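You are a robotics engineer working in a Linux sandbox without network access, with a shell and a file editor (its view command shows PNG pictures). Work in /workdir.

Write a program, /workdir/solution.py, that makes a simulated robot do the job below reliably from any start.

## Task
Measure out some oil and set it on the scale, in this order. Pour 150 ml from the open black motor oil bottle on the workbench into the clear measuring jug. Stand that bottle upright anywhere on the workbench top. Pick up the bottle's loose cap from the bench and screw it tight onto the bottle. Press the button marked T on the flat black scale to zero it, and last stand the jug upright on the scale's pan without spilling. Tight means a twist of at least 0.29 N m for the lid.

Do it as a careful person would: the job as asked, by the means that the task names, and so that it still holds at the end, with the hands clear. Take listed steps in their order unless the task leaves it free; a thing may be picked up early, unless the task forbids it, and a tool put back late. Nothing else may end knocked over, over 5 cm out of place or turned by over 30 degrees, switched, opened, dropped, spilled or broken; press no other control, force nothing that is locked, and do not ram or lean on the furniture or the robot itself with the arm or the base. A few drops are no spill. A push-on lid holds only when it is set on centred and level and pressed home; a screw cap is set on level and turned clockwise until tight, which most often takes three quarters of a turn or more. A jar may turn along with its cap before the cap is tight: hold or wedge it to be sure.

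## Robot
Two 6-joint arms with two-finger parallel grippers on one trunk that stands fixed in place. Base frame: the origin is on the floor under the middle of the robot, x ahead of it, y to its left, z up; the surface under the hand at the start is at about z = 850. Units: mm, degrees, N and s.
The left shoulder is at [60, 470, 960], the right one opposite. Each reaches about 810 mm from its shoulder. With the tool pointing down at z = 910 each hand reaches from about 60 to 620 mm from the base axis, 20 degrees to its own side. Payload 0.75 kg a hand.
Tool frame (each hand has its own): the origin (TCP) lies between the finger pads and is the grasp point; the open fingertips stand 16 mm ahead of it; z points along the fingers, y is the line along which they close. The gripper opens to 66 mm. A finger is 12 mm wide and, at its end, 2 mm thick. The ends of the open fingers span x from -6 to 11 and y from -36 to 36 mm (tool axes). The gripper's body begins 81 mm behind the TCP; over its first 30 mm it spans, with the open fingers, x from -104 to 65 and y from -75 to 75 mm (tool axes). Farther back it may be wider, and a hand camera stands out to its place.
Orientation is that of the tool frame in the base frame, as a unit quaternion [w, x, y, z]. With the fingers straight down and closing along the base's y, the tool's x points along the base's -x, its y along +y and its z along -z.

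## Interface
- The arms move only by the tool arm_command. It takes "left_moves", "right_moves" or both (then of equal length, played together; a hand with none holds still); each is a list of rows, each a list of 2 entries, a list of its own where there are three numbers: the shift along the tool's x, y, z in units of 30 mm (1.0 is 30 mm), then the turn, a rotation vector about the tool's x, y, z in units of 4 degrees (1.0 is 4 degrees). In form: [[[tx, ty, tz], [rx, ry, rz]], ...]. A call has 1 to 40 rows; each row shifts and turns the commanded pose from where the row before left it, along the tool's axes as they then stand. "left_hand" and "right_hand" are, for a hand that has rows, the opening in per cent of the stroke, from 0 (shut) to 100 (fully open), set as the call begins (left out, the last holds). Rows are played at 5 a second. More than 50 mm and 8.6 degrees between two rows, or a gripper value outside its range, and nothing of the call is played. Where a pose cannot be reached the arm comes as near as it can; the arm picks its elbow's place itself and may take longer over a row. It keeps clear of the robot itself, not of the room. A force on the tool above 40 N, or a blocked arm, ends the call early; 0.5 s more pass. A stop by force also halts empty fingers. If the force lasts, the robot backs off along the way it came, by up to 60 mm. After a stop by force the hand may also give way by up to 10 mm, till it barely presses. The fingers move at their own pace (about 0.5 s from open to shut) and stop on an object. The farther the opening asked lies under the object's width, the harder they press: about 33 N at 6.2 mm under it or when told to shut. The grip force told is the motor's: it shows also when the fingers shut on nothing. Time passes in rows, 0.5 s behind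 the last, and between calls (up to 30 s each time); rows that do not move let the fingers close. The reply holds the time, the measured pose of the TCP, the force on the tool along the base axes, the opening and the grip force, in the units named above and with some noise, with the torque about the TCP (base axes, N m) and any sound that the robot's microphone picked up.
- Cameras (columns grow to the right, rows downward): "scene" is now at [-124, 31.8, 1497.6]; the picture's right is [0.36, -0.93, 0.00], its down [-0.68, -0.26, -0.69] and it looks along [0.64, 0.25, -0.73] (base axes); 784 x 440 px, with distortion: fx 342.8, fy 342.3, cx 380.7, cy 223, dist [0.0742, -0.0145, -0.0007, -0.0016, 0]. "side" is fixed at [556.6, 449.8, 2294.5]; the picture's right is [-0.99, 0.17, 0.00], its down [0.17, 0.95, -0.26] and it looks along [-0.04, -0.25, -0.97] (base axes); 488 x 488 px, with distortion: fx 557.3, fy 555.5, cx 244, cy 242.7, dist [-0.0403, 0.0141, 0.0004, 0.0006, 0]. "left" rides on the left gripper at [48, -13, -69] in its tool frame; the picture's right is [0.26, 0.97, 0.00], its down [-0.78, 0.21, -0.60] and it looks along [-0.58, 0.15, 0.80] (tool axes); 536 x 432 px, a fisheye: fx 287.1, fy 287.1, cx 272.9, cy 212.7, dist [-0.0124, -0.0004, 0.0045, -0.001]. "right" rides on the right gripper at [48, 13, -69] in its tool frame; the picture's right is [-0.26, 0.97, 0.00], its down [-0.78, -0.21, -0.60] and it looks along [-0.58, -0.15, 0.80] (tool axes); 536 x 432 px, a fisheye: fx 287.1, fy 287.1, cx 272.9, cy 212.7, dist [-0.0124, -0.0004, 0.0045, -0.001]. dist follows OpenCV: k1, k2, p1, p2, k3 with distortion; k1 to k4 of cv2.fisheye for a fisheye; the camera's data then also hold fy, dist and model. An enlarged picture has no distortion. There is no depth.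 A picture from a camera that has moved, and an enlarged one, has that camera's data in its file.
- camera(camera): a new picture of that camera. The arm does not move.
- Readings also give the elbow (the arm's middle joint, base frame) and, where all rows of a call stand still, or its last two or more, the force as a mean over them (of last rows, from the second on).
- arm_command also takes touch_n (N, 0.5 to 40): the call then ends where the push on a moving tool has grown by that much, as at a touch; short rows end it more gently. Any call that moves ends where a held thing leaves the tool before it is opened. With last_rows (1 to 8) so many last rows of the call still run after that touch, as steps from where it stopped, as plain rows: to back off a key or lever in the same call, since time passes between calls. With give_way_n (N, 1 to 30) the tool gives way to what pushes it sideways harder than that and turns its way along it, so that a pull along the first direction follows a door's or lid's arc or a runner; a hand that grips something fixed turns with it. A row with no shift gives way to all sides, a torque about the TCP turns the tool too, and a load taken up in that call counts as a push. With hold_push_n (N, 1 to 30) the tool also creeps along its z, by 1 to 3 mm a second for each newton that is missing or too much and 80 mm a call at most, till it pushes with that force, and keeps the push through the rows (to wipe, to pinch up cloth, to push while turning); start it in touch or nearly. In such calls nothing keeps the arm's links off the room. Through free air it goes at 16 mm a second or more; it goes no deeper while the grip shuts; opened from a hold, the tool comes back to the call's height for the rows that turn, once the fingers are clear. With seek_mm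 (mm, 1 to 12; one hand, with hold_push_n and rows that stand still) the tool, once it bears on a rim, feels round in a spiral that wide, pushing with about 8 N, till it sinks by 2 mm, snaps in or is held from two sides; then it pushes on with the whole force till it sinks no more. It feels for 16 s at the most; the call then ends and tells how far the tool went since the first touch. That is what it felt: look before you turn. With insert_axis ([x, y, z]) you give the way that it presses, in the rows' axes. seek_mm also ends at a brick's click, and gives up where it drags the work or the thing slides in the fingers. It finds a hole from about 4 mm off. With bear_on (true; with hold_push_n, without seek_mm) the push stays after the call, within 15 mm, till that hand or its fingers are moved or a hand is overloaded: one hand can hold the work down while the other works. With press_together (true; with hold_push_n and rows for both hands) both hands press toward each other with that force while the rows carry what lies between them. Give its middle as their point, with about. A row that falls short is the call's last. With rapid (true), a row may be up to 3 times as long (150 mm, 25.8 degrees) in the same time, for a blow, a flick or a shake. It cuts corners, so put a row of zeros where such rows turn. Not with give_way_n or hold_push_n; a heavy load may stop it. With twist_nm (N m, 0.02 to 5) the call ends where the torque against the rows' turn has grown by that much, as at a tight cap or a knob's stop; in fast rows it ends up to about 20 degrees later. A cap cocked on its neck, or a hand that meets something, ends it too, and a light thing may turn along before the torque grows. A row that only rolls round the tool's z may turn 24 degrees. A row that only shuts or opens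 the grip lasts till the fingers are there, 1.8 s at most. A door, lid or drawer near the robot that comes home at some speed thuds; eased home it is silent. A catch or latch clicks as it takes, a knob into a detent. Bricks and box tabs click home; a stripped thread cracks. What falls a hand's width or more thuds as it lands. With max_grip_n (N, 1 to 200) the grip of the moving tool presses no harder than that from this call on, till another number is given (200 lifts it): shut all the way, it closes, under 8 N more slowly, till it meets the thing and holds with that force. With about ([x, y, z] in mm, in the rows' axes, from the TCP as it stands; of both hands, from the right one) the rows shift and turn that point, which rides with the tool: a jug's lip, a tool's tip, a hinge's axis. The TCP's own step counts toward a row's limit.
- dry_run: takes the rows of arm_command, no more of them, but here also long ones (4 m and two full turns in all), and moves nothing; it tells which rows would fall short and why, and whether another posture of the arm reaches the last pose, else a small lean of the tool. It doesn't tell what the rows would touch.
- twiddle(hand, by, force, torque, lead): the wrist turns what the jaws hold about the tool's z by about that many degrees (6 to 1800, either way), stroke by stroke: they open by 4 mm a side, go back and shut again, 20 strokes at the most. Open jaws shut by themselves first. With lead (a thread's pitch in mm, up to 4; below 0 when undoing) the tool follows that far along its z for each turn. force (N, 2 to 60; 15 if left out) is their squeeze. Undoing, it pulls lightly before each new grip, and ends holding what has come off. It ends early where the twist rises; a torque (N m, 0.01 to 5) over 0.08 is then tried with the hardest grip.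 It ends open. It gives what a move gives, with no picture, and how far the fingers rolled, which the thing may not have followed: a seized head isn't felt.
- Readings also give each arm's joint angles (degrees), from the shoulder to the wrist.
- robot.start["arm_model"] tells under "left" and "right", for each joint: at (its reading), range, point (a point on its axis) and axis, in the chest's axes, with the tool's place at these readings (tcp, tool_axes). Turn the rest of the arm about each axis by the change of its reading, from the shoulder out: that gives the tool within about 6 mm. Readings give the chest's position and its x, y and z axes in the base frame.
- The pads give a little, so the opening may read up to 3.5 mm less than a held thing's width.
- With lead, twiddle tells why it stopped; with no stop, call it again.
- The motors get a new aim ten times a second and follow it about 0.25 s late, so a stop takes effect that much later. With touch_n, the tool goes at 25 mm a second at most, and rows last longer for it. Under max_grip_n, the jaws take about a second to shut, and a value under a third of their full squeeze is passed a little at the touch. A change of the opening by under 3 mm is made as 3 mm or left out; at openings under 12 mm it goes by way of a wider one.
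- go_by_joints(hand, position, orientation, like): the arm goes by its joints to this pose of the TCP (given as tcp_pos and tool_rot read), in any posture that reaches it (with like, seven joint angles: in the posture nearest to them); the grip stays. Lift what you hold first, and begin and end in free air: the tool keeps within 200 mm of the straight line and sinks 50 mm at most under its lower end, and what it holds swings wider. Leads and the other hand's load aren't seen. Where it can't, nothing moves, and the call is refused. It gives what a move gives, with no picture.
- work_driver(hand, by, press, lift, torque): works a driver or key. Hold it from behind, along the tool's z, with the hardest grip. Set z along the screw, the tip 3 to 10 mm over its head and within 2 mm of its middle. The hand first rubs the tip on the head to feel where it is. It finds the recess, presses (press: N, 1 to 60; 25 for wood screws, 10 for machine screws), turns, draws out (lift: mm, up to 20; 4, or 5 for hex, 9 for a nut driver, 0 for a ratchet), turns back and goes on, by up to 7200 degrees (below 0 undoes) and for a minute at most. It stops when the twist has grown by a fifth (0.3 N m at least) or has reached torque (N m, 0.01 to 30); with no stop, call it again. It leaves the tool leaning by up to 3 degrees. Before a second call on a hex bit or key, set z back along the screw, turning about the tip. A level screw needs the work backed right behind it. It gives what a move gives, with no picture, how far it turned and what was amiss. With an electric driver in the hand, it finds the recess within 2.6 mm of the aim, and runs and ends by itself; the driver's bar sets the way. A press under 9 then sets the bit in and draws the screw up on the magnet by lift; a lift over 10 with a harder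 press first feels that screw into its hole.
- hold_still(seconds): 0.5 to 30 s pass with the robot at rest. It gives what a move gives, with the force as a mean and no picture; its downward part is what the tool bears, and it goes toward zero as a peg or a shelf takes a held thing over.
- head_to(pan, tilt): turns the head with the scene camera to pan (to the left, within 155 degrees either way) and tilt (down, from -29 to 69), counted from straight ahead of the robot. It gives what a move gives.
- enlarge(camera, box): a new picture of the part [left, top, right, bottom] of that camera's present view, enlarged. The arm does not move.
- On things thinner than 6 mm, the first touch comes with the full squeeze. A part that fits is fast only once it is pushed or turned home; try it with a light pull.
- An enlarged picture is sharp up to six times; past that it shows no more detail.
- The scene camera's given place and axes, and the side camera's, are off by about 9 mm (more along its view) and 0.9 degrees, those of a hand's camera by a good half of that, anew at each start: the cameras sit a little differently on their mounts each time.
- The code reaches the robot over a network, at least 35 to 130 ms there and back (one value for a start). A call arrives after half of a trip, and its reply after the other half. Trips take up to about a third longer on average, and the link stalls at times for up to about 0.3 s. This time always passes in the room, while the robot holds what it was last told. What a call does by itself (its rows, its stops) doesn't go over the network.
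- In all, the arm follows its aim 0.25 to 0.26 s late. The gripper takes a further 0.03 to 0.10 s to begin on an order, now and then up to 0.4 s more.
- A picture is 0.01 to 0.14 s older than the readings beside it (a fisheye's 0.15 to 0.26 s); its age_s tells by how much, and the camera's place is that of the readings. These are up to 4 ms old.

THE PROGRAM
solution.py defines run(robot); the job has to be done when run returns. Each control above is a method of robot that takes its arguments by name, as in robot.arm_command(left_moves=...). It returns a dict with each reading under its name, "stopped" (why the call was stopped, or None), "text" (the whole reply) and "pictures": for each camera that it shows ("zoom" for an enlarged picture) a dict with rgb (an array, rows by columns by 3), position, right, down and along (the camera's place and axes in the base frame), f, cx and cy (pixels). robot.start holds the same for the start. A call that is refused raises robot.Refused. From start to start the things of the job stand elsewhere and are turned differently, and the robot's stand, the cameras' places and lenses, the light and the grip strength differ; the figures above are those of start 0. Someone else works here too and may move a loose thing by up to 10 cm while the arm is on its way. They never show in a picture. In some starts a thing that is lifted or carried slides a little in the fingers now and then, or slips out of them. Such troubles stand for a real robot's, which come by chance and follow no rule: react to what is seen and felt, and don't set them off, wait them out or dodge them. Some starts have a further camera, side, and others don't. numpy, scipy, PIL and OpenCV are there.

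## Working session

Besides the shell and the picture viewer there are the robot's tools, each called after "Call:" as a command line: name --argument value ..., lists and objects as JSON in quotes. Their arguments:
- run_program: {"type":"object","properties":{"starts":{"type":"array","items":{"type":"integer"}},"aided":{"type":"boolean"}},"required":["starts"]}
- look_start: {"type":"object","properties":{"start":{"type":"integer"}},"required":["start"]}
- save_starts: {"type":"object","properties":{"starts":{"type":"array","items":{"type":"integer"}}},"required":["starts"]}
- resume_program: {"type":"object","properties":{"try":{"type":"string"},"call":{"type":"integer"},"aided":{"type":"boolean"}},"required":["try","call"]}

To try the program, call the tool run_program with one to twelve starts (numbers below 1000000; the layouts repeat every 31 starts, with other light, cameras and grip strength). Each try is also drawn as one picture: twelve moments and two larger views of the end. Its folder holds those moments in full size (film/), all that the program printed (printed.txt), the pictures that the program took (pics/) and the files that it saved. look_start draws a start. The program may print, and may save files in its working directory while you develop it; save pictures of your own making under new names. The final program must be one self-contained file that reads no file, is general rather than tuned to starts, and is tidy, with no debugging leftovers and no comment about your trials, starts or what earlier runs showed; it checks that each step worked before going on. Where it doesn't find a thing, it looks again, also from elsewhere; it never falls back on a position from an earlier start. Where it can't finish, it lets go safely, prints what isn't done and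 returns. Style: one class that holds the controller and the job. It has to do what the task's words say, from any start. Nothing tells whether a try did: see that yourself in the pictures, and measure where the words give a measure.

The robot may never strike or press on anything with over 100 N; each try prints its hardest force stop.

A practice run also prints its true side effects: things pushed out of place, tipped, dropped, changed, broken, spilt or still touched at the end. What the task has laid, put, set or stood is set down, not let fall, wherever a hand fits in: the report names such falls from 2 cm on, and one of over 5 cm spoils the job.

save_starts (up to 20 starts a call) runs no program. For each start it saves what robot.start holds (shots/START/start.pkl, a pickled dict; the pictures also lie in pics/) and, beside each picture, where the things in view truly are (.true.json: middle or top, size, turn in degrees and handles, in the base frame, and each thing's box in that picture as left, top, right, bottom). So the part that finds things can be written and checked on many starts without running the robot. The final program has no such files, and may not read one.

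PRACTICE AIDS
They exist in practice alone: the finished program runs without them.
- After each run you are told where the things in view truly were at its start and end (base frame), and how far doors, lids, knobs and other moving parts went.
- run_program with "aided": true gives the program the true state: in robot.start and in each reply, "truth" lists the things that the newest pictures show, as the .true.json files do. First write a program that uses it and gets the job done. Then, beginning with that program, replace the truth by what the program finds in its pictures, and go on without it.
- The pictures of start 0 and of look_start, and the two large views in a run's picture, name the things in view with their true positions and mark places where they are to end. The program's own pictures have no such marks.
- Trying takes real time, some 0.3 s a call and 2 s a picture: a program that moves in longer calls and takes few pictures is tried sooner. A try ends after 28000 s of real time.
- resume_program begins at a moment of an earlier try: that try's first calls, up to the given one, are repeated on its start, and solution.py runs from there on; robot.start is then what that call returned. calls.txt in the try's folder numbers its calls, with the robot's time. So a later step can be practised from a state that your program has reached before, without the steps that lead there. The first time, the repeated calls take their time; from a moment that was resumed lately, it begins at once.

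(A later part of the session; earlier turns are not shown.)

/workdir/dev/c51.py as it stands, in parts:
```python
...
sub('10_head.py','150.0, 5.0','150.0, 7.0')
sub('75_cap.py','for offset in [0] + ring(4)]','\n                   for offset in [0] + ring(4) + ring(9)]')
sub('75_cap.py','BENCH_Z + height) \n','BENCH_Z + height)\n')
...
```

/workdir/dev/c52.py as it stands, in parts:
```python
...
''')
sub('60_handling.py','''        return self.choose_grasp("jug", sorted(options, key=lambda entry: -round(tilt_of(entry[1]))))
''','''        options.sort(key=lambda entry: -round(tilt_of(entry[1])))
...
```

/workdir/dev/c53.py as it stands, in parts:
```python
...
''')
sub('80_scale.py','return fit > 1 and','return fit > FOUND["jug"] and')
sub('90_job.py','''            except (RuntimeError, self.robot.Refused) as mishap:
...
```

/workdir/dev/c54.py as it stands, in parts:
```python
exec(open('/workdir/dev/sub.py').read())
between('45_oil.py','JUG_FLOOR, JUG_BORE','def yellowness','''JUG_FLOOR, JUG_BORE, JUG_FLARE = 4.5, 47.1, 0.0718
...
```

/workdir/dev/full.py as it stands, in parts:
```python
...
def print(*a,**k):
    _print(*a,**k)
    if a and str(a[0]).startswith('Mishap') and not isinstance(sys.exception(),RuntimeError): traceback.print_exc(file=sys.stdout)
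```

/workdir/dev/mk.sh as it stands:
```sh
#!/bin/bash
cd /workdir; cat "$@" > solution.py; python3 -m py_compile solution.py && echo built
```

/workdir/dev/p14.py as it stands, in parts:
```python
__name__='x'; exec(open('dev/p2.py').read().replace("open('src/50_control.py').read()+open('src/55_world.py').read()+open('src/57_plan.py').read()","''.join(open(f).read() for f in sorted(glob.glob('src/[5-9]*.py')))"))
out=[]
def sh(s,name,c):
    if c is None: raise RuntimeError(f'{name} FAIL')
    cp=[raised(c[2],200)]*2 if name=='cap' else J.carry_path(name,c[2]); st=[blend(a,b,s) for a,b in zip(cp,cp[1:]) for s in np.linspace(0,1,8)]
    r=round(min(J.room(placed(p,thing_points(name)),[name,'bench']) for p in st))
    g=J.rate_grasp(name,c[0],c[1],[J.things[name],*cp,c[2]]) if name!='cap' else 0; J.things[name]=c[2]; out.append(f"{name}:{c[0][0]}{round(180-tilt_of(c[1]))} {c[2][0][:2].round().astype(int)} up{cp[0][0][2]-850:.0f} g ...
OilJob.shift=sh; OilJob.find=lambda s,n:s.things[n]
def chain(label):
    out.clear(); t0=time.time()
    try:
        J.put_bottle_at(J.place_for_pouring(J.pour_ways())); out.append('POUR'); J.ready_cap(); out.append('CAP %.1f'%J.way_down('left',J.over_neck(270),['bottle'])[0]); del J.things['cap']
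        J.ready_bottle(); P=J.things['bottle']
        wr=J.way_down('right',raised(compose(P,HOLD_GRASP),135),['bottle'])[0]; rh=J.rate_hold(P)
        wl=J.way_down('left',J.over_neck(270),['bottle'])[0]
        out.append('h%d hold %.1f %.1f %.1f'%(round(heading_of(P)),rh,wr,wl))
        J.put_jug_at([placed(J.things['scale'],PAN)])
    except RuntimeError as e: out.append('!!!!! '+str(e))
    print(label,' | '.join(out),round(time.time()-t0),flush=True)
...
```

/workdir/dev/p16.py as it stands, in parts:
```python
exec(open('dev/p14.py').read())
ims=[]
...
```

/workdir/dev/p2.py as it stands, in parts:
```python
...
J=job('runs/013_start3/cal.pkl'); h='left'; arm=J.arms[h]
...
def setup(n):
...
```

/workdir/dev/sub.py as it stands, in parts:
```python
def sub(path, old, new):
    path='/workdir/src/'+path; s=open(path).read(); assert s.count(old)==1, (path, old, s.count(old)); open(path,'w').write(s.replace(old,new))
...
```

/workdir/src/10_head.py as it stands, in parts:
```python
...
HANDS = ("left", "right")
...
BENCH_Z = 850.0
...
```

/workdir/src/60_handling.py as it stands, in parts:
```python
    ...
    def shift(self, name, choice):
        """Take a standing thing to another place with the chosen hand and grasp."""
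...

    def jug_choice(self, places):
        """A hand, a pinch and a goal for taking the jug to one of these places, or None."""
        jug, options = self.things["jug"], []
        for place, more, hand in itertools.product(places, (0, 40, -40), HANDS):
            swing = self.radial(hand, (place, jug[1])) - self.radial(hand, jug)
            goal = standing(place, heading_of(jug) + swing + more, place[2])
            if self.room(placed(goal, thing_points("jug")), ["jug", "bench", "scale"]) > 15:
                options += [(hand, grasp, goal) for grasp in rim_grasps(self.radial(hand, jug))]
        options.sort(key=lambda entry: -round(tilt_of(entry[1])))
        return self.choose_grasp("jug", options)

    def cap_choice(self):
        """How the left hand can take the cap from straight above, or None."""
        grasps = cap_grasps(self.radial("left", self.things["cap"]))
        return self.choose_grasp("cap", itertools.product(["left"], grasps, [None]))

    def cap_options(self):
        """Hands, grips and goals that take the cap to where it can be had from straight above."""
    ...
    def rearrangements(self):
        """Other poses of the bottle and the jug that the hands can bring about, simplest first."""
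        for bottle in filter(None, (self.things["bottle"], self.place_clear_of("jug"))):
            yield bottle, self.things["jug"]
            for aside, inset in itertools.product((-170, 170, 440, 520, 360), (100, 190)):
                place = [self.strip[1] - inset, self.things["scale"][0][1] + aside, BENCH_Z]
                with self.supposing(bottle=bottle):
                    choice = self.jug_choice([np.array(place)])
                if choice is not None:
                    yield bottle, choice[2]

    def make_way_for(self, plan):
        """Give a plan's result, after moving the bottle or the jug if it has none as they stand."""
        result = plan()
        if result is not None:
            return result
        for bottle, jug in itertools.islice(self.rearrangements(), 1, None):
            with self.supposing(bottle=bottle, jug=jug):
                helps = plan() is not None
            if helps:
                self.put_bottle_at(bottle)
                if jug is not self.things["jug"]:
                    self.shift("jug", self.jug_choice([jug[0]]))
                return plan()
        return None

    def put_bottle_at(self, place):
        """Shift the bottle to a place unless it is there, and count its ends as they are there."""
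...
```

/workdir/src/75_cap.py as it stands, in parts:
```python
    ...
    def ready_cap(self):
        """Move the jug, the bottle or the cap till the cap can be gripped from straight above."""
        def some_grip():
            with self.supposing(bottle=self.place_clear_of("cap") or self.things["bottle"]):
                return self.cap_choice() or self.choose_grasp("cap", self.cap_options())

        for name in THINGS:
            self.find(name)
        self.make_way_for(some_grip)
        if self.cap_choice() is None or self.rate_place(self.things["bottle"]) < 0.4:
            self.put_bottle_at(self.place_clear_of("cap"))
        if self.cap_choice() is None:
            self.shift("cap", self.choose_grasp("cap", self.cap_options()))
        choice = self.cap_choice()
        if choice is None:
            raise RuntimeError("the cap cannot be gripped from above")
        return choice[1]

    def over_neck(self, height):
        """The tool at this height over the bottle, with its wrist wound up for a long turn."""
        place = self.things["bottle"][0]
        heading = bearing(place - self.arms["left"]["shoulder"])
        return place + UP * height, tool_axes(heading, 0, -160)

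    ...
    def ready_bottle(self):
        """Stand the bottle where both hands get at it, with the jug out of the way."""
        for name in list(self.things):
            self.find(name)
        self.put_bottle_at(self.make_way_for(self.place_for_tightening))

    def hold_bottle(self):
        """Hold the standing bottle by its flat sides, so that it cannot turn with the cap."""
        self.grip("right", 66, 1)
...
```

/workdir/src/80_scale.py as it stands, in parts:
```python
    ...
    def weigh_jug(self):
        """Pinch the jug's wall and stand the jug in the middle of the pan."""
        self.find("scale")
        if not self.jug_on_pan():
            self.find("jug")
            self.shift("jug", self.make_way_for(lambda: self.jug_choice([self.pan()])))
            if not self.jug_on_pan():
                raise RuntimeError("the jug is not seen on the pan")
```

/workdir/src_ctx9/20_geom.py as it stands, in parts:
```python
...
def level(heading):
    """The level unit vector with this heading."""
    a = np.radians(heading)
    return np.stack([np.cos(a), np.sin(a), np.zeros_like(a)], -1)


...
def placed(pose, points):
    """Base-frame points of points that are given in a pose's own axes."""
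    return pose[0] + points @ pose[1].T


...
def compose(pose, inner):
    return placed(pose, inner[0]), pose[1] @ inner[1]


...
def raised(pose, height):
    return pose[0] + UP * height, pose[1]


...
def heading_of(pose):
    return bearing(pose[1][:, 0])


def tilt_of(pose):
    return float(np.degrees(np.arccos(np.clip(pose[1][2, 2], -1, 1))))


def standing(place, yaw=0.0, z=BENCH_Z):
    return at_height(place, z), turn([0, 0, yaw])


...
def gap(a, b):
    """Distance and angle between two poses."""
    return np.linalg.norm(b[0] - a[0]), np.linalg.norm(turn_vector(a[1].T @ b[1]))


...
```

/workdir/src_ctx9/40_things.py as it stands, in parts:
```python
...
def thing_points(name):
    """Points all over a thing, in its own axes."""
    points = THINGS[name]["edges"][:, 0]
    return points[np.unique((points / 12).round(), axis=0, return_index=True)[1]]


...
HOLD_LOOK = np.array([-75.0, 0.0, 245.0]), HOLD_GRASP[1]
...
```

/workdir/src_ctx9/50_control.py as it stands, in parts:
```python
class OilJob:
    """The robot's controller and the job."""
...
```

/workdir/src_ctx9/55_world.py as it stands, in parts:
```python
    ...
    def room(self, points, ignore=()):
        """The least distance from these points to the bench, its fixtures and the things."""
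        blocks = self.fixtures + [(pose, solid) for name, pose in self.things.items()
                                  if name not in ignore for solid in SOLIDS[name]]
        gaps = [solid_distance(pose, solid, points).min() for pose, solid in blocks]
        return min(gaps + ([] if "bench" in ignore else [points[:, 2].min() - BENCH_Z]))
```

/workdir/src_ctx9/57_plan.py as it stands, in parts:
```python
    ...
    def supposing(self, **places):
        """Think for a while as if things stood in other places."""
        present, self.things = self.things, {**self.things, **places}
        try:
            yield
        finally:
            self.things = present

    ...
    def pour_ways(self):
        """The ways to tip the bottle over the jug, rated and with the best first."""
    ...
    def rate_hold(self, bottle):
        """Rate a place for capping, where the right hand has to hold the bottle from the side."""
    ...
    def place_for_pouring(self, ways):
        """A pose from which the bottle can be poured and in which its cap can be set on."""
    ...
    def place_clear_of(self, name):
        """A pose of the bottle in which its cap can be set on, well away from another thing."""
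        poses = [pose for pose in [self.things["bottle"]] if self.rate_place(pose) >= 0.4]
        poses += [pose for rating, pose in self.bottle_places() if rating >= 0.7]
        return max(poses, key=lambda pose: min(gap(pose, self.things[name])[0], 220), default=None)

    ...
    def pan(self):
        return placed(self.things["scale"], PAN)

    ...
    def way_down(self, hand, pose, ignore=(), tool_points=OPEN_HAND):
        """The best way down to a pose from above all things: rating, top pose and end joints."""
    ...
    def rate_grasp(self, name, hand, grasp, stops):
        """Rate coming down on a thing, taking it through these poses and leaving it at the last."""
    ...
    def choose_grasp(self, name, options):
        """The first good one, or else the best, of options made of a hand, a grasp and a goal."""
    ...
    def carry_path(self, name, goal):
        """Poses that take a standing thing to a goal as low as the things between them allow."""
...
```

```bash
cd /workdir && cat > /tmp/ed.py <<'EOF'
exec(open('/workdir/dev/sub.py').read())
sub('57_plan.py','self.jug_choice([self.pan()])','self.jug_choice(self.pan())')
sub('80_scale.py','self.jug_choice([self.pan()])','self.jug_choice(self.pan())')
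sub('60_handling.py','''                place = [self.strip[1] - inset, self.things["scale"][0][1] + aside, BENCH_Z]
                with self.supposing(bottle=bottle):
                    choice = self.jug_choice([np.array(place)])
''','''                place = [self.strip[1] - inset, self.things["scale"][0][1] + aside, BENCH_Z]
                with self.supposing(bottle=bottle):
                    choice = self.jug_choice(np.array(place))
''')
sub('60_handling.py','''                if jug is not self.things["jug"]:
                    self.shift("jug", self.jug_choice([jug[0]]))''','''                if gap(jug, self.things["jug"])[0] > 15:
                    self.shift("jug", self.jug_choice(jug[0]))''')
sub('60_handling.py','''    def jug_choice(self, places):
        """A hand, a pinch and a goal for taking the jug to one of these places, or None."""
        jug, options = self.things["jug"], []
        for place, more, hand in itertools.product(places, (0, 40, -40), HANDS):''','''    def jug_choice(self, place):
        """A hand, a pinch and a goal for taking the jug to a place, or None."""
        jug, options = self.things["jug"], []
        for more, hand in itertools.product((0, 40, -40), HANDS):''')
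EOF
python3 /tmp/ed.py
cat > dev/p21.py <<'EOF'
# offline planning chain with disturbances: python3 dev/p21.py seed jitter layouts...
import sys; ARGS=sys.argv[1:]; sys.argv=['x']
exec(open('dev/p14.py').read())
ring=lambda r: list(r*level(np.arange(0,360,60)))
seed,far=int(ARGS[0]),float(ARGS[1])
def sh(s,name,c):
    if c is None: raise RuntimeError(f'{name} FAIL')
    cp=[raised(c[2],200)]*2 if name=='cap' else J.carry_path(name,c[2])
    g=J.rate_grasp(name,c[0],c[1],[J.things[name],*cp,c[2]]) if name!='cap' else 0
    J.things[name]=standing(c[2][0]+rng.normal(0,3,3),heading_of(c[2])+rng.normal(0,3),c[2][0][2]); out.append(f"{name}:{c[0][0]}{round(180-tilt_of(c[1]))} {c[2][0][:2].round().astype(int)} up{cp[0][0][2]-850:.0f} g{g:.1f}")
OilJob.shift=sh
def disturb(name):
    for _ in range(50):
        p=J.things[name]; q=standing(p[0]+rng.uniform(40,100)*level(rng.uniform(0,360)),heading_of(p))
        pts=placed(q,thing_points(name))
        if J.room(pts,[name,'bench'])>15 and pts[:,0].min()>J.strip[0]+5: J.things[name]=q; out.append(f'*{name}->{q[0][:2].round()}'); return
def chain(label):
    out.clear(); t0=time.time(); when=rng.integers(0,3) if far else -1
    try:
        if when==0: disturb(rng.choice(['jug','bottle','cap']))
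        J.put_bottle_at(J.place_for_pouring(J.pour_ways())); out.append('POUR')
        if when==1: disturb(rng.choice(['jug','cap']))
        J.ready_cap(); out.append('CAP'); del J.things['cap']
        J.things['bottle']=standing(J.things['bottle'][0]+rng.normal(0,3,3),heading_of(J.things['bottle'])+rng.normal(0,10))
        J.ready_bottle(); P=J.things['bottle']
        wr=J.way_down('right',compose(P,HOLD_LOOK),['bottle'])[0]; rh=J.rate_hold(P)
        wl=J.way_down('left',J.over_neck(270),['bottle'])[0]
        out.append('h%d hold %.1f %.1f %.1f'%(round(heading_of(P)),rh,wr,wl))
        if when==2: disturb('jug')
        J.shift('jug',J.make_way_for(lambda:J.jug_choice(J.pan())))
    except RuntimeError as e: out.append('!!!!! '+str(e))
    print(label,' | '.join(out),round(time.time()-t0),flush=True)
for n in map(int,ARGS[2:]):
    rng=np.random.default_rng([seed,n]); setup(n); off=rng.normal(0,5,3)*[1,1,0]
    J.things={k:standing(p[0]+off+rng.normal(0,1.5,3),heading_of(p)) for k,p in J.things.items()}
    J.strip=tuple(x+off[0] for x in J.strip); J.fixtures=[((p[0]+off,p[1]),s) for p,s in J.fixtures]
    chain(n)
EOF
export OMP_NUM_THREADS=1; (timeout 560 python3 dev/p21.py 1 0 $(seq 0 15) > /tmp/a.txt 2>&1 & timeout 560 python3 dev/p21.py 1 0 $(seq 16 30) > /tmp/b.txt 2>&1; wait); cat /tmp/a.txt /tmp/b.txt
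```

```text
0 bottle:l0 [464 354] up28 g1.4 | POUR | CAP | jug:r42 [ 444 -256] up46 g1.0 | bottle:l0 [343 133] up28 g1.2 | h71 hold 1.6 1.4 1.5 | jug:r4 [419 -86] up46 g1.3 31
1 bottle:l0 [420 254] up28 g1.4 | POUR | CAP | jug:r42 [ 395 -204] up46 g0.8 | bottle:l0 [315 143] up28 g1.4 | h70 hold 1.4 1.4 1.4 | jug:r4 [372 -34] up46 g1.2 25
2 bottle:l0 [457 333] up28 g1.4 | POUR | CAP | jug:r42 [ 436 -257] up46 g1.3 | bottle:l0 [331 123] up28 g1.2 | h66 hold 1.5 1.2 1.5 | jug:r4 [414 -87] up46 g1.4 32
3 bottle:l0 [431 320] up28 g1.6 | POUR | CAP | jug:l4 [301 403] up28 g2.1 | bottle:l0 [315 143] up28 g1.5 | h69 hold 1.4 1.4 1.4 | jug:l42 [368 -37] up188 g1.1 49
4 bottle:l15 [343 107] up46 g1.4 | POUR | CAP | h123 hold 1.3 2.0 1.3 | jug:l42 [415 -97] up64 g1.0 14
5 bottle:l0 [464 354] up28 g1.3 | POUR | CAP | bottle:l45 [327 102] up170 g1.7 | h97 hold 1.3 4.6 1.4 | jug:l42 [421 -91] up46 g1.0 16
6 bottle:l0 [464 354] up28 g1.4 | POUR | CAP | jug:r42 [ 443 -262] up46 g0.8 | bottle:l0 [343 133] up28 g1.2 | h62 hold 1.2 1.2 1.5 | jug:r4 [420 -92] up46 g1.4 34
7 bottle:l15 [469 375] up28 g1.6 | POUR | CAP | jug:l4 [450  92] up28 g1.3 | bottle:l0 [348 245] up28 g1.4 | h49 hold 1.0 2.1 1.5 | jug:l42 [425 -78] up46 g1.2 33
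8 bottle:l0 [449 313] up28 g1.4 | POUR | CAP | bottle:l0 [341 199] up28 g1.3 | h40 hold 1.0 3.4 1.5 | jug:r32 [ 415 -146] up46 g1.2 10
9 bottle:l0 [464 354] up28 g1.4 | POUR | CAP | jug:r42 [ 438 -263] up46 g1.2 | bottle:l0 [331 123] up28 g1.2 | h67 hold 1.5 1.2 1.5 | jug:r4 [416 -93] up46 g1.4 32
10 bottle:l0 [464 354] up28 g1.4 | POUR | CAP | jug:r42 [ 444 -258] up46 g1.2 | bottle:l0 [343 133] up28 g1.2 | h66 hold 1.4 1.4 1.5 | jug:r4 [420 -88] up46 g1.3 33
11 bottle:l0 [464 354] up28 g1.4 | POUR | CAP | jug:r42 [ 446 -259] up46 g1.3 | bottle:l0 [343 133] up28 g1.2 | h66 hold 1.4 1.4 1.5 | jug:r4 [422 -89] up46 g1.3 31
12 bottle:l0 [457 333] up28 g1.4 | POUR | CAP | jug:r42 [ 440 -274] up46 g1.1 | bottle:l0 [331 123] up28 g1.2 | h65 hold 1.1 1.2 1.5 | jug:r4 [ 416 -104] up46 g1.2 33
13 bottle:l0 [423 301] up28 g1.6 | POUR | bottle:l0 [428 626] up28 g1.6 | CAP | jug:l4 [393 126] up28 g1.4 | bottle:l0 [295 190] up28 g1.6 | h39 hold 0.9 3.8 1.5 | jug:l32 [371 -44] up46 g1.2 25
14 bottle:l0 [464 354] up28 g1.3 | POUR | CAP | jug:l4 [447  82] up28 g1.4 | bottle:l0 [348 171] up28 g1.4 | h47 hold 1.2 2.5 1.4 | jug:l42 [418 -88] up46 g1.1 37
15 bottle:l0 [469 375] up28 g1.4 | POUR | bottle:l0 [460 484] up28 g1.3 | cap:l30 [358 290] up200 g0.0 | CAP | jug:l4 [448  79] up28 g1.4 | bottle:l0 [350 209] up28 g1.7 | h47 hold 1.6 2.4 1.5 | jug:r42 [425 -91] up46 g1.1 39
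16 bottle:l0 [420 254] up28 g1.4 | POUR | CAP | jug:r42 [ 389 -207] up46 g0.8 | bottle:l0 [315 143] up28 g1.3 | h67 hold 1.4 1.4 1.4 | jug:r4 [364 -37] up46 g1.3 24
17 bottle:l0 [448 263] up28 g1.2 | POUR | CAP | bottle:l0 [396 226] up28 g1.2 | h49 hold 0.8 1.7 1.5 | jug:r4 [ 471 -246] up46 g1.3 5
18 bottle:l15 [457 333] up28 g1.8 | POUR | CAP | bottle:l0 [340 235] up28 g1.4 | h36 hold 0.9 2.2 1.5 | jug:r32 [ 417 -137] up46 g1.2 13
19 bottle:l15 [466 254] up28 g1.6 | POUR | CAP | jug:r20 [ 557 -455] up46 g1.4 | bottle:l15 [448 208] up28 g1.3 | h73 hold 1.0 1.2 1.2 | jug:r4 [ 535 -285] up46 g1.3 12
20 bottle:l15 [454 233] up28 g1.6 | POUR | CAP | bottle:l15 [448 208] up28 g1.3 | h43 hold 0.6 1.9 1.3 | jug:r4 [ 523 -286] up46 g1.4 8
21 bottle:l0 [420 254] up28 g1.4 | POUR | CAP | jug:r42 [ 395 -212] up46 g0.9 | bottle:l0 [343 133] up28 g1.2 | h63 hold 1.3 1.4 1.5 | jug:r4 [370 -42] up46 g1.3 25
22 bottle:l15 [464 354] up28 g1.6 | POUR | CAP | jug:r32 [ 441 -260] up46 g1.3 | bottle:l0 [343 133] up28 g1.2 | h66 hold 1.4 1.4 1.5 | jug:r4 [417 -90] up46 g1.4 31
23 bottle:l0 [476 327] up28 g1.2 | POUR | CAP | bottle:l15 [437 215] up28 g1.4 | h43 hold 0.6 2.0 1.4 | jug:r32 [ 521 -183] up46 g1.3 9
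24 bottle:l0 [457 333] up28 g1.4 | POUR | CAP | jug:r32 [ 448 -307] up46 g1.3 | bottle:l0 [343 133] up28 g1.2 | h63 hold 1.4 1.4 1.5 | jug:r4 [ 423 -137] up46 g1.5 23
25 bottle:l0 [423 301] up28 g1.6 | POUR | bottle:l0 [423 301] up28 g1.6 | cap:l30 [295 410] up200 g0.0 | CAP | jug:l4 [295 406] up28 g2.0 | bottle:l0 [315 143] up28 g1.5 | h69 hold 1.1 1.2 1.4 | jug:l42 [359 -34] up188 g1.2 66
26 bottle:l0 [457 333] up28 g1.4 | POUR | CAP | bottle:l0 [331 123] up28 g1.2 | h68 hold 0.7 1.3 1.5 | jug:r42 [ 414 -135] up46 g1.0 10
27 bottle:l0 [457 333] up28 g1.4 | POUR | bottle:l0 [456 526] up28 g1.4 | cap:l30 [342 290] up200 g0.0 | CAP | jug:r42 [ 432 -257] up46 g1.2 | bottle:l0 [331 123] up28 g1.2 | h71 hold 1.6 1.4 1.5 | jug:r4 [408 -87] up46 g1.4 31
28 bottle:l0 [459 284] up28 g1.2 | POUR | jug:r20 [ 543 -460] up46 g1.3 | CAP | bottle:l15 [428 202] up28 g1.3 | h80 hold 1.5 2.2 1.4 | jug:r4 [ 517 -290] up46 g1.4 31
29 bottle:l0 [464 354] up28 g1.4 | POUR | bottle:l0 [460 463] up28 g1.3 | cap:l30 [350 290] up200 g0.0 | CAP | jug:l4 [440  80] up28 g1.2 | bottle:l0 [341 199] up28 g1.6 | h49 hold 1.3 2.3 1.5 | jug:r42 [418 -90] up46 g1.1 44
30 bottle:l0 [468 305] up28 g1.2 | POUR | CAP | bottle:l15 [448 208] up28 g1.3 | h42 hold 0.9 2.0 1.2 | jug:r20 [ 519 -196] up46 g1.2 6
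```

```bash
cd /workdir && cat > /tmp/ed.py <<'EOF'
exec(open('/workdir/dev/sub.py').read())
sub('60_handling.py','itertools.product((-170, 170, 440, 520, 360), (100, 190))','itertools.product((170, -170, 440, 520), (92, 110, 190))')
sub('75_cap.py','''        def some_grip():
            with self.supposing(bottle=self.place_clear_of("cap") or self.things["bottle"]):
                return self.cap_choice() or self.choose_grasp("cap", self.cap_options())
''','''        def grip_without_bottle():
            with self.supposing(bottle=self.place_clear_of("cap") or self.things["bottle"]):
                return self.cap_choice()
''')
sub('75_cap.py','self.make_way_for(some_grip)','self.make_way_for(grip_without_bottle)')
EOF
python3 /tmp/ed.py
export OMP_NUM_THREADS=1; (timeout 570 python3 dev/p21.py 2 0 $(seq 0 15) > /tmp/a.txt 2>&1 & timeout 570 python3 dev/p21.py 2 0 $(seq 16 30) > /tmp/b.txt 2>&1; wait); cat /tmp/a.txt /tmp/b.txt
```

```text
0 bottle:l0 [464 354] up28 g1.4 | POUR | CAP | jug:l4 [451  76] up28 g1.3 | bottle:l0 [343 133] up28 g1.2 | h52 hold 1.1 2.1 1.5 | jug:r42 [418 -94] up46 g1.1 27
1 bottle:l0 [420 254] up28 g1.4 | POUR | bottle:l0 [428 626] up28 g1.4 | CAP | jug:l4 [401 122] up28 g1.7 | bottle:l0 [295 190] up28 g1.5 | h55 hold 1.4 2.1 1.5 | jug:l42 [370 -48] up46 g1.6 17
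2 bottle:l0 [464 354] up28 g1.4 | POUR | CAP | jug:l4 [452  87] up28 g1.4 | bottle:l0 [343 133] up28 g1.2 | h62 hold 1.3 1.2 1.5 | jug:l42 [422 -83] up46 g1.1 23
3 bottle:l0 [431 320] up28 g1.6 | POUR | CAP | jug:l4 [406 129] up28 g2.0 | bottle:l0 [304 199] up28 g1.5 | h44 hold 1.1 3.4 1.5 | jug:l32 [374 -41] up46 g1.3 14
4 bottle:l15 [343 107] up46 g1.4 | POUR | jug:l4 [451 430] up28 g1.4 | CAP | bottle:l15 [343 133] up28 g1.5 | h65 hold 1.4 1.4 1.5 | jug:l42 [418 -90] up64 g1.1 37
5 bottle:l0 [469 375] up28 g1.2 | POUR | CAP | bottle:l0 [348 245] up28 g1.3 | h50 hold 1.1 2.0 1.5 | jug:l42 [426 -96] up46 g0.9 15
6 bottle:l0 [464 354] up28 g1.4 | POUR | jug:l4 [449  71] up28 g1.3 | CAP | bottle:l0 [343 133] up28 g1.2 | h47 hold 1.3 2.7 1.5 | jug:r42 [416 -99] up46 g1.2 19
7 bottle:l15 [469 375] up28 g1.6 | POUR | CAP | jug:l4 [465  78] up28 g1.2 | bottle:l0 [355 255] up28 g1.5 | h50 hold 0.6 2.0 1.5 | jug:r42 [432 -92] up46 g0.9 20
8 bottle:l0 [457 333] up28 g1.4 | POUR | CAP | bottle:l0 [340 235] up28 g1.4 | h34 hold 0.2 1.9 1.5 | jug:r42 [ 416 -128] up46 g1.4 13
9 bottle:l0 [464 354] up28 g1.4 | POUR | CAP | jug:l4 [449  82] up28 g1.4 | bottle:l0 [341 199] up28 g1.3 | h53 hold 1.1 1.7 1.5 | jug:l42 [419 -88] up46 g1.1 29
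10 bottle:l0 [464 354] up28 g1.4 | POUR | CAP | jug:l4 [454  83] up28 g1.3 | bottle:l0 [348 245] up28 g1.3 | h53 hold 1.4 1.6 1.5 | jug:l42 [422 -87] up46 g1.1 30
11 bottle:l0 [469 375] up28 g1.4 | POUR | CAP | jug:l4 [459  88] up28 g1.4 | bottle:l0 [343 133] up28 g1.2 | h67 hold 1.0 1.4 1.5 | jug:r42 [429 -82] up46 g0.7 18
12 bottle:l0 [464 354] up28 g1.4 | POUR | CAP | jug:l4 [447  79] up28 g1.4 | bottle:l0 [338 161] up28 g1.4 | h50 hold 1.3 2.2 1.4 | jug:r42 [411 -91] up46 g1.0 30
13 bottle:l0 [423 301] up28 g1.6 | POUR | jug:l4 [388 126] up28 g2.0 | CAP | bottle:l0 [275 175] up28 g1.5 | h56 hold 1.1 2.2 1.5 | jug:l32 [355 -44] up46 g1.3 12
14 bottle:l0 [464 354] up28 g1.3 | POUR | CAP | jug:l4 [450  71] up28 g1.3 | bottle:l0 [343 133] up28 g1.2 | h53 hold 1.2 1.9 1.5 | jug:r42 [420 -99] up46 g1.2 29
15 bottle:l0 [469 375] up28 g1.4 | POUR | jug:l4 [458  77] up28 g1.3 | CAP | bottle:l0 [348 171] up28 g1.4 | h49 hold 1.0 2.3 1.5 | jug:l42 [426 -93] up46 g0.9 13
16 bottle:l0 [420 254] up28 g1.4 | POUR | CAP | jug:r42 [ 403 -204] up46 g0.8 | bottle:l0 [315 143] up28 g1.3 | h68 hold 1.3 1.4 1.4 | jug:r4 [371 -34] up46 g1.2 26
17 bottle:l0 [448 263] up28 g1.2 | POUR | CAP | bottle:l15 [396 226] up28 g1.6 | h49 hold 1.4 1.7 1.4 | jug:r4 [ 466 -233] up46 g1.3 6
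18 bottle:l0 [457 333] up28 g1.2 | POUR | CAP | bottle:l0 [340 235] up28 g1.5 | h39 hold 0.6 2.2 1.5 | jug:r32 [ 417 -136] up46 g1.2 13
19 bottle:l0 [448 263] up28 g1.2 | POUR | CAP | bottle:l15 [439 195] up28 g1.4 | h45 hold 0.7 1.7 1.3 | jug:r4 [ 515 -291] up46 g1.3 6
20 bottle:l15 [454 233] up28 g1.6 | POUR | CAP | bottle:l15 [448 208] up28 g1.3 | h41 hold 1.0 2.0 1.1 | jug:r4 [ 521 -283] up46 g1.4 8
21 bottle:l0 [408 235] up28 g1.4 | POUR | CAP | jug:l4 [397 120] up28 g1.6 | bottle:l0 [285 182] up28 g1.4 | h72 hold 1.1 1.3 1.5 | jug:l32 [367 -50] up46 g1.5 17
22 bottle:l15 [464 354] up28 g1.7 | POUR | CAP | jug:l4 [448  78] up28 g1.3 | bottle:l0 [331 123] up28 g1.2 | h67 hold 1.3 1.3 1.5 | jug:r42 [416 -92] up46 g1.1 27
23 bottle:l0 [468 305] up28 g1.2 | POUR | CAP | bottle:l15 [448 208] up28 g1.3 | h45 hold 1.1 1.6 1.2 | jug:r32 [ 520 -193] up46 g1.4 7
24 bottle:l0 [457 333] up28 g1.4 | POUR | CAP | jug:l20 [451  34] up28 g1.4 | bottle:l0 [343 133] up28 g1.2 | h62 hold 1.4 1.2 1.5 | jug:r42 [ 420 -136] up46 g1.2 26
25 bottle:l0 [423 301] up28 g1.6 | POUR | jug:l4 [390 140] up28 g1.6 | CAP | jug:l4 [292 410] up28 g1.4 | bottle:l0 [327 152] up28 g1.5 | h67 hold 1.3 1.3 1.4 | jug:l42 [358 -30] up188 g1.2 55
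26 bottle:l0 [457 333] up28 g1.4 | POUR | CAP | bottle:l0 [343 133] up28 g1.2 | h58 hold 1.6 1.4 1.5 | jug:r42 [ 415 -144] up46 g1.1 11
27 bottle:l0 [464 354] up28 g1.4 | POUR | jug:l4 [450  81] up28 g1.4 | CAP | bottle:l15 [327 102] up28 g1.4 | h83 hold 1.5 2.8 1.5 | jug:l42 [416 -89] up46 g1.1 20
28 bottle:l15 [454 233] up28 g1.5 | POUR | jug:r20 [ 554 -126] up28 g1.2 | CAP | bottle:l15 [437 215] up28 g1.2 | h75 hold 1.0 1.4 1.4 | jug:r20 [ 520 -296] up46 g1.2 16
29 bottle:l0 [464 354] up28 g1.4 | POUR | jug:l4 [445  91] up28 g1.3 | CAP | bottle:l0 [341 199] up28 g1.4 | h53 hold 1.6 1.8 1.5 | jug:l42 [412 -79] up46 g1.2 24
30 bottle:l0 [468 305] up28 g1.2 | POUR | CAP | bottle:l15 [437 215] up28 g1.4 | h50 hold 0.7 1.3 1.4 | jug:r20 [ 505 -196] up46 g1.3 7
```

```bash
cd /workdir && cat > /tmp/ed.py <<'EOF'
exec(open('/workdir/dev/sub.py').read())
sub('75_cap.py','''        self.put_bottle_at(self.make_way_for(self.place_for_tightening))
''','''        self.put_bottle_at(self.make_way_for(self.place_for_tightening))
        if self.rate_hold(self.things["bottle"]) < 0.4:
            raise RuntimeError("the bottle leaves the right hand too little room")
''')
EOF
python3 /tmp/ed.py
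export OMP_NUM_THREADS=1; (timeout 1500 python3 dev/p21.py 3 1 $(seq 0 30) > /tmp/a.txt 2>&1 & timeout 1500 python3 dev/p21.py 4 1 $(seq 0 30) > /tmp/b.txt 2>&1; wait); cat /tmp/a.txt /tmp/b.txt | grep -c .
```

```text
Still running in the background as job /tmp/bash_jobs.1000/3659b9ea0eb7 (pid 10906).
```

```bash
cd /workdir && cat /tmp/a.txt /tmp/b.txt | sed -e 's/ up28//g; s/ | /|/g' | cut -c1-260
```

```text
0 bottle:l0 [469 375] g1.3|POUR|CAP|bottle:l0 [350 209] g1.4|h36 hold 0.6 2.9 1.5|*jug->[396.  62.]|jug:r32 [ 428 -104] up46 g1.2 8
1 bottle:l0 [420 254] g1.4|POUR|*cap->[323. 390.]|CAP|jug:l4 [400 127] g1.3|bottle:l0 [285 182] g1.4|h72 hold 1.1 1.3 1.5|jug:l32 [367 -43] up46 g1.3 15
2 bottle:l0 [464 354] g1.4|POUR|CAP|jug:l4 [451  70] g1.3|bottle:l0 [343 133] g1.2|h68 hold 1.0 1.2 1.5|*jug->[463. 137.]|jug:l42 [ 418 -100] up46 g0.9 25
3 bottle:l0 [428 626] g1.6|POUR|*cap->[260. 381.]|CAP|jug:l4 [293 136] g1.2|bottle:l15 [439 195] g1.2|h89 hold 0.7 2.2 0.9|jug:l20 [359 -34] up46 g1.3 15
4 bottle:l15 [343 107] up46 g1.4|POUR|jug:l4 [448 438] g1.4|CAP|h109 hold 1.5 3.6 1.4|*jug->[391. 367.]|jug:l42 [414 -82] up98 g1.0 37
5 bottle:l0 [464 354] g1.3|POUR|*jug->[386. 164.]|jug:l4 [451  78] g1.3|CAP|bottle:l0 [348 171] g1.3|h54 hold 1.1 1.6 1.4|jug:r42 [417 -92] up46 g1.1 17
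6 bottle:l0 [469 375] g1.4|POUR|CAP|jug:l4 [455  87] g1.4|bottle:l0 [348 171] g1.3|h48 hold 1.2 2.4 1.5|*jug->[462. 132.]|jug:l42 [423 -83] up46 g0.8 25
7 *bottle->[457. 305.]|bottle:l0 [457 333] g1.2|POUR|CAP|jug:l4 [445  74] g1.4|bottle:l0 [341 199] g1.3|h32 hold 1.2 2.7 1.5|jug:r42 [411 -96] up46 g1.1 28
8 bottle:l0 [449 313] g1.4|POUR|*cap->[358. 251.]|bottle:l0 [460 463] g1.3|CAP|bottle:l0 [341 199] g1.6|h36 hold 1.1 3.3 1.5|jug:r32 [ 414 -146] up46 g1.2 11
9 *cap->[333. 355.]|bottle:l15 [454 233] g1.4|POUR|CAP|jug:l20 [458  81] g1.4|bottle:l15 [348 245] g1.6|h53 hold 1.1 1.6 1.5|jug:l42 [427 -89] up46 g1.0 22
10 bottle:l0 [464 354] g1.4|POUR|*cap->[313. 255.]|CAP|jug:l4 [452  76] g1.3|bottle:l0 [350 209] g1.3|h42 hold 1.1 3.0 1.5|jug:r42 [420 -94] up46 g1.0 24
11 bottle:l0 [464 354] g1.4|POUR|CAP|jug:l4 [453  71] g1.3|bottle:l0 [354 143] g1.2|h52 hold 1.3 1.9 1.5|jug:r42 [423 -99] up46 g1.1 24
12 bottle:l0 [464 354] g1.4|POUR|CAP|jug:l4 [453  83] g1.4|bottle:l0 [348 171] g1.4|h56 hold 0.8 1.5 1.4|*jug->[464. 149.]|jug:l42 [421 -87] up46 g0.6 25
13 bottle:l0 [423 301] g1.6|POUR|jug:l4 [393 127] g2.0|CAP|bottle:l0 [285 182] g1.5|h57 hold 1.1 2.0 1.5|*jug->[410. 165.]|jug:l32 [362 -43] up46 g1.3 14
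14 *cap->[320. 220.]|bottle:l0 [459 284] g1.2|POUR|jug:l4 [453  80] g1.3|CAP|bottle:l0 [348 171] g1.3|h54 hold 1.5 1.7 1.5|jug:r42 [420 -90] up46 g1.0 12
15 *bottle->[436. 285.]|bottle:l0 [464 354] g1.4|POUR|jug:l4 [450  75] g1.3|CAP|bottle:l0 [348 171] g1.3|h48 hold 1.5 2.4 1.4|jug:r42 [419 -95] up46 g1.1 21
16 *cap->[327. 278.]|bottle:l0 [423 301] g1.6|POUR|jug:l4 [397 130] g1.2|bottle:l0 [428 626] g1.6|CAP|jug:r42 [ 397 -210] up46 g0.7|bottle:l0 [315 143] g1.5|h71 hold 1.5 1.3 1.4|jug:r4 [367 -40] up46 g1.3 30
17 bottle:l0 [437 243] g1.2|POUR|*jug->[445. -59.]|CAP|bottle:l0 [387 175] g1.2|h52 hold 1.3 1.4 1.5|jug:r4 [ 460 -242] up46 g1.2 6
18 bottle:l0 [449 313] g1.2|POUR|CAP|bottle:l0 [340 235] g1.3|h36 hold 0.7 2.1 1.5|*jug->[412. 151.]|jug:l20 [444  31] g1.3|jug:r32 [ 413 -139] up46 g1.2 22
19 *cap->[421.  28.]|bottle:l0 [448 263] g1.2|POUR|jug:r20 [ 547 -121] g1.2|CAP|bottle:l15 [428 202] g1.4|h80 hold 1.2 2.2 1.4|jug:r20 [ 517 -291] up46 g1.3 16
20 bottle:l0 [459 284] g1.2|POUR|*cap->[419. 114.]|CAP|bottle:l15 [448 208] g1.3|h43 hold 0.9 1.9 1.2|jug:r4 [ 524 -294] up46 g1.2 5
21 bottle:l0 [420 254] g1.4|POUR|*jug->[376. 150.]|CAP|jug:l4 [397 134] g1.4|bottle:l0 [267 139] g1.4|h88 hold 0.9 2.6 1.5|jug:l20 [366 -36] up46 g1.2 16
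22 *bottle->[430. 252.]|bottle:l0 [464 354] g1.2|POUR|CAP|jug:l4 [447  80] g1.4|bottle:l0 [331 123] g1.2|h68 hold 1.4 1.3 1.5|jug:r42 [417 -90] up46 g1.1 25
23 bottle:l0 [468 305] g1.2|POUR|CAP|bottle:l15 [437 215] g1.2|h47 hold 1.0 1.4 1.4|*jug->[501.  44.]|jug:r42 [ 516 -197] up46 g1.0 7
24 bottle:l0 [449 313] g1.4|POUR|CAP|jug:l20 [449  25] g1.3|bottle:l0 [323 216] g1.4|h78 hold 1.0 1.4 1.5|*jug->[352.  15.]|jug:r20 [ 419 -145] up46 g1.2 22
25 *bottle->[401. 464.]|bottle:l0 [428 626] g1.6|POUR|jug:l4 [396 142] g1.5|CAP|jug:l4 [396 412] g1.5|bottle:l45 [327 152] up170 g1.7|h66 hold 1.3 1.3 1.5|jug:l42 [363 -28] up188 g1.2 55
26 bottle:l0 [457 333] g1.4|POUR|*jug->[389.  33.]|CAP|bottle:l0 [340 235] g1.2|h53 hold 1.4 1.7 1.5|jug:r20 [ 418 -147] up46 g1.2 7
27 bottle:l0 [464 354] g1.4|POUR|*cap->[392. 276.]|bottle:l0 [458 505] g1.3|CAP|jug:l4 [449  73] g1.3|bottle:l0 [343 133] g1.2|h63 hold 1.4 1.4 1.5|jug:l42 [416 -97] up46 g1.0 25
28 bottle:l0 [459 284] g1.2|POUR|*cap->[484. 132.]|CAP|bottle:l15 [448 208] g1.3|h48 hold 0.9 1.4 1.1|jug:r20 [ 520 -289] up46 g1.2 6
29 bottle:l0 [469 375] g1.4|POUR|*jug->[436. 124.]|CAP|bottle:l0 [348 245] g1.3|h59 hold 0.6 1.2 1.5|jug:l42 [422 -85] up46 g1.1 19
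30 bottle:l0 [476 327] g1.2|POUR|*jug->[499.  33.]|CAP|bottle:l15 [437 215] g1.2|h47 hold 1.1 1.4 1.4|jug:r42 [ 515 -188] up46 g1.1 8
0 bottle:l0 [464 354] g1.4|POUR|CAP|jug:l4 [447  80] g1.4|bottle:l0 [331 123] g1.2|h66 hold 1.1 1.3 1.5|jug:r42 [415 -90] up46 g1.1 27
1 *bottle->[312. 529.]|bottle:l0 [420 254] g1.4|POUR|CAP|jug:l4 [398 134] g1.4|bottle:l0 [278 147] g1.4|h84 hold 1.5 2.2 1.5|jug:l20 [367 -36] up46 g1.2 15
2 bottle:l0 [457 333] g1.4|POUR|*cap->[347. 373.]|bottle:l0 [465 642] g1.2|CAP|jug:l4 [437  87] g1.2|bottle:l0 [327 152] g1.3|h72 hold 1.2 1.3 1.4|jug:l42 [409 -83] up46 g1.2 20
3 *cap->[249. 326.]|bottle:l0 [431 320] g1.6|POUR|CAP|jug:l4 [398 130] g2.0|!!!!! there is no free place to work with the bottle 9
4 bottle:l15 [343 107] up46 g1.4|POUR|*cap->[401. 302.]|jug:l4 [449 432] up46 g1.4|CAP|h127 hold 0.7 1.2 1.3|jug:l42 [415 -88] up98 g0.9 37
5 bottle:l0 [464 354] g1.3|POUR|*cap->[348. 197.]|jug:l4 [452  79] g1.4|CAP|bottle:l0 [348 171] g1.2|h49 hold 1.8 2.3 1.5|jug:r42 [423 -91] up46 g1.0 14
6 POUR|CAP|jug:l4 [461  75] g1.2|bottle:l0 [354 143] g1.2|h53 hold 1.4 1.8 1.5|jug:r42 [428 -95] up46 g1.0 17
7 *cap->[373. 211.]|bottle:l15 [457 333] g1.6|POUR|jug:l4 [443  77] g1.2|CAP|bottle:l0 [340 235] g1.3|h39 hold 1.2 2.7 1.5|jug:r42 [410 -93] up46 g1.1 25
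8 bottle:l0 [457 333] g1.4|POUR|*jug->[384.  74.]|jug:l20 [450  26] g1.3|CAP|bottle:l0 [341 199] g1.4|h54 hold 1.5 1.6 1.5|jug:r32 [ 418 -144] up46 g1.2 14
9 bottle:l0 [464 354] g1.4|POUR|CAP|jug:l4 [451  84] g1.4|bottle:l0 [376 241] g1.3|h53 hold 1.0 1.2 1.5|*jug->[467. 131.]|jug:l42 [418 -86] up46 g1.1 27
10 *cap->[413. 300.]|bottle:l0 [477 419] g1.4|POUR|CAP|jug:l4 [460  81] g1.3|bottle:l0 [348 245] g1.4|h52 hold 1.0 1.8 1.5|jug:l42 [430 -89] up46 g1.0 31
11 *jug->[373. 157.]|bottle:l0 [469 375] g1.4|POUR|jug:l4 [460  75] g1.2|CAP|bottle:l0 [354 143] g1.2|h49 hold 1.4 2.2 1.5|jug:r42 [427 -95] up46 g1.1 11
12 bottle:l0 [464 354] g1.4|POUR|*cap->[318. 294.]|CAP|jug:l4 [450  72] g1.3|bottle:l0 [343 133] g1.2|h48 hold 1.4 2.6 1.5|jug:r42 [421 -98] up46 g1.1 25
13 bottle:l0 [423 301] g1.6|POUR|jug:l4 [395 134] g2.0|bottle:l0 [272 131] up46 g1.6|CAP|bottle:l0 [267 139] g1.5|h88 hold 0.9 2.6 1.5|*jug->[385. 205.]|jug:l42 [365 -36] up46 g1.3 13
14 bottle:l0 [464 354] g1.4|POUR|CAP|jug:l4 [448  85] g1.2|bottle:l0 [338 161] g1.3|h54 hold 1.4 1.9 1.4|*jug->[485.  84.]|jug:l42 [414 -85] up46 g1.0 27
15 bottle:l0 [464 354] g1.4|POUR|jug:l4 [455  74] g1.3|CAP|bottle:l0 [348 171] g1.4|h52 hold 1.6 2.0 1.4|*jug->[457. 126.]|jug:l42 [423 -96] up46 g0.9 16
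16 bottle:l0 [420 254] g1.4|POUR|*jug->[383. 103.]|CAP|jug:r42 [ 400 -218] up46 g1.2|bottle:l0 [343 133] g1.2|h63 hold 1.4 1.2 1.5|jug:r4 [367 -48] up46 g1.4 27
17 bottle:l0 [437 243] g1.2|POUR|CAP|bottle:l0 [396 226] g1.2|h50 hold 1.3 1.5 1.4|*jug->[431. -14.]|jug:r20 [ 468 -247] up46 g1.4 8
18 bottle:l0 [449 313] g1.2|POUR|CAP|bottle:l0 [340 235] g1.3|h38 hold 1.0 2.4 1.5|*jug->[403.  21.]|jug:r20 [ 411 -139] up46 g1.2 10
19 bottle:l0 [459 284] g1.2|POUR|*jug->[533. -10.]|jug:r42 [ 557 -109] g1.2|CAP|bottle:l15 [437 215] g1.2|h74 hold 1.0 1.3 1.4|jug:r32 [ 527 -279] up46 g1.4 15
20 bottle:l0 [459 284] g1.2|POUR|CAP|bottle:l15 [448 208] g1.4|h44 hold 0.9 1.7 1.1|*jug->[ 465. -108.]|jug:r4 [ 521 -290] up46 g1.3 7
21 *jug->[334. 212.]|bottle:l0 [423 301] g1.6|POUR|jug:l4 [394 130] g1.7|CAP|bottle:l0 [267 139] g1.6|h82 hold 1.2 1.9 1.5|jug:l20 [360 -40] up46 g1.2 11
22 *jug->[361. 114.]|bottle:l15 [464 354] g1.7|POUR|CAP|jug:l4 [450  77] g1.3|bottle:l0 [343 133] g1.2|h52 hold 1.4 2.0 1.5|jug:r42 [418 -93] up46 g1.1 25
23 bottle:l0 [468 305] g1.2|POUR|CAP|bottle:l15 [448 208] g1.3|h50 hold 0.6 1.3 1.2|*jug->[472.  89.]|jug:l32 [450 -25] g0.8|jug:r20 [ 518 -195] up46 g1.3 18
24 bottle:l0 [449 313] g1.4|POUR|*jug->[389.  96.]|jug:l20 [451  21] g1.3|CAP|bottle:l0 [331 226] g1.4|h85 hold 1.2 1.8 1.5|jug:r32 [ 418 -149] up46 g1.2 15
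25 bottle:l0 [431 320] g1.6|POUR|*cap->[270. 362.]|CAP|jug:l4 [307 396] g2.0|bottle:l0 [343 133] g1.2|h66 hold 1.4 1.4 1.5|jug:l42 [372 -44] up188 g0.9 49
26 *bottle->[459. 321.]|bottle:l0 [457 333] g1.3|POUR|CAP|bottle:l0 [343 133] g1.2|h71 hold 1.6 1.4 1.5|jug:r42 [ 418 -141] up46 g1.0 10
27 bottle:l0 [464 354] g1.4|POUR|jug:l4 [452  79] g1.3|CAP|bottle:l15 [327 102] g1.6|h84 hold 1.0 3.0 1.4|*jug->[479. 118.]|jug:l42 [422 -91] up46 g1.0 18
28 *jug->[513. -16.]|bottle:l0 [459 284] g1.2|POUR|jug:r42 [ 554 -123] g1.2|CAP|bottle:l15 [437 215] g1.4|h76 hold 1.2 1.5 1.4|jug:r32 [ 524 -293] up46 g1.3 18
29 bottle:l0 [464 354] g1.4|POUR|*jug->[386.  72.]|CAP|jug:l4 [454  73] g1.3|bottle:l0 [343 133] g1.2|h66 hold 1.4 1.4 1.5|jug:l42 [423 -97] up46 g0.9 21
30 bottle:l0 [468 305] g1.2|POUR|*jug->[524.  22.]|CAP|bottle:l15 [425 224] g1.5|h75 hold 1.1 1.3 1.5|jug:r42 [ 515 -192] up46 g1.0 7
```

```bash
cd /workdir && dev/mk.sh src/*.py && awk 'length>100' solution.py | wc -l && head -c 1200 runs/038_start185/calls.txt; ls runs/038_start185/pics | tail -4; python3 -m pyflakes solution.py 2>&1 | head
```

```text
built
0
1 1.3 s head_to
2 3.7 s go_by_joints
3 5.2 s go_by_joints
4 5.4 s camera
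5 5.5 s enlarge
6 5.7 s enlarge
7 5.7 s enlarge
8 5.8 s enlarge
9 5.9 s enlarge
10 6.0 s enlarge
11 9.1 s go_by_joints
12 10.2 s hold_still
13 10.2 s camera
14 13.8 s go_by_joints
15 14.9 s hold_still
16 15.0 s camera
17 19.2 s go_by_joints
18 20.3 s hold_still
19 20.4 s camera
20 24.0 s go_by_joints
21 25.1 s hold_still
22 25.2 s camera
23 28.3 s go_by_joints
24 29.4 s hold_still
25 29.4 s camera
26 33.4 s go_by_joints
27 34.5 s hold_still
28 34.6 s camera
29 38.4 s go_by_joints
30 39.5 s hold_still
31 39.6 s camera
32 45.3 s go_by_joints
33 46.4 s hold_still
34 46.4 s camera
35 50.8 s go_by_joints
36 51.9 s hold_still
37 52.0 s camera
38 55.7 s go_by_joints
39 57.9 s go_by_joints
40 59.0 s hold_still
41 59.0 s camera
42 62.7 s go_by_joints
43 63.7 s hold_still
44 63.9 s camera
45 67.8 s go_by_joints
46 68.9 s hold_still
47 69.0 s camera
48 72.6 s go_by_joints
49 73.9 s hold_still
50 73.9 s camera
51 77.2 s go_by_joints
52 78.3 s hold_still
53 78.4 s camera
54 81.9 s go_by_joints
55 83.0 s hold_still
56 83.1 s camera
57 87.2 s go_by_joints
58 88.3 s hold_still
59 88.4 s camera
60 94.5 s go_by_joints
61 95.5 s498_scene.json
498_scene.png
499_zoom.json
499_zoom.png
python3.13: No module named pyflakes
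```

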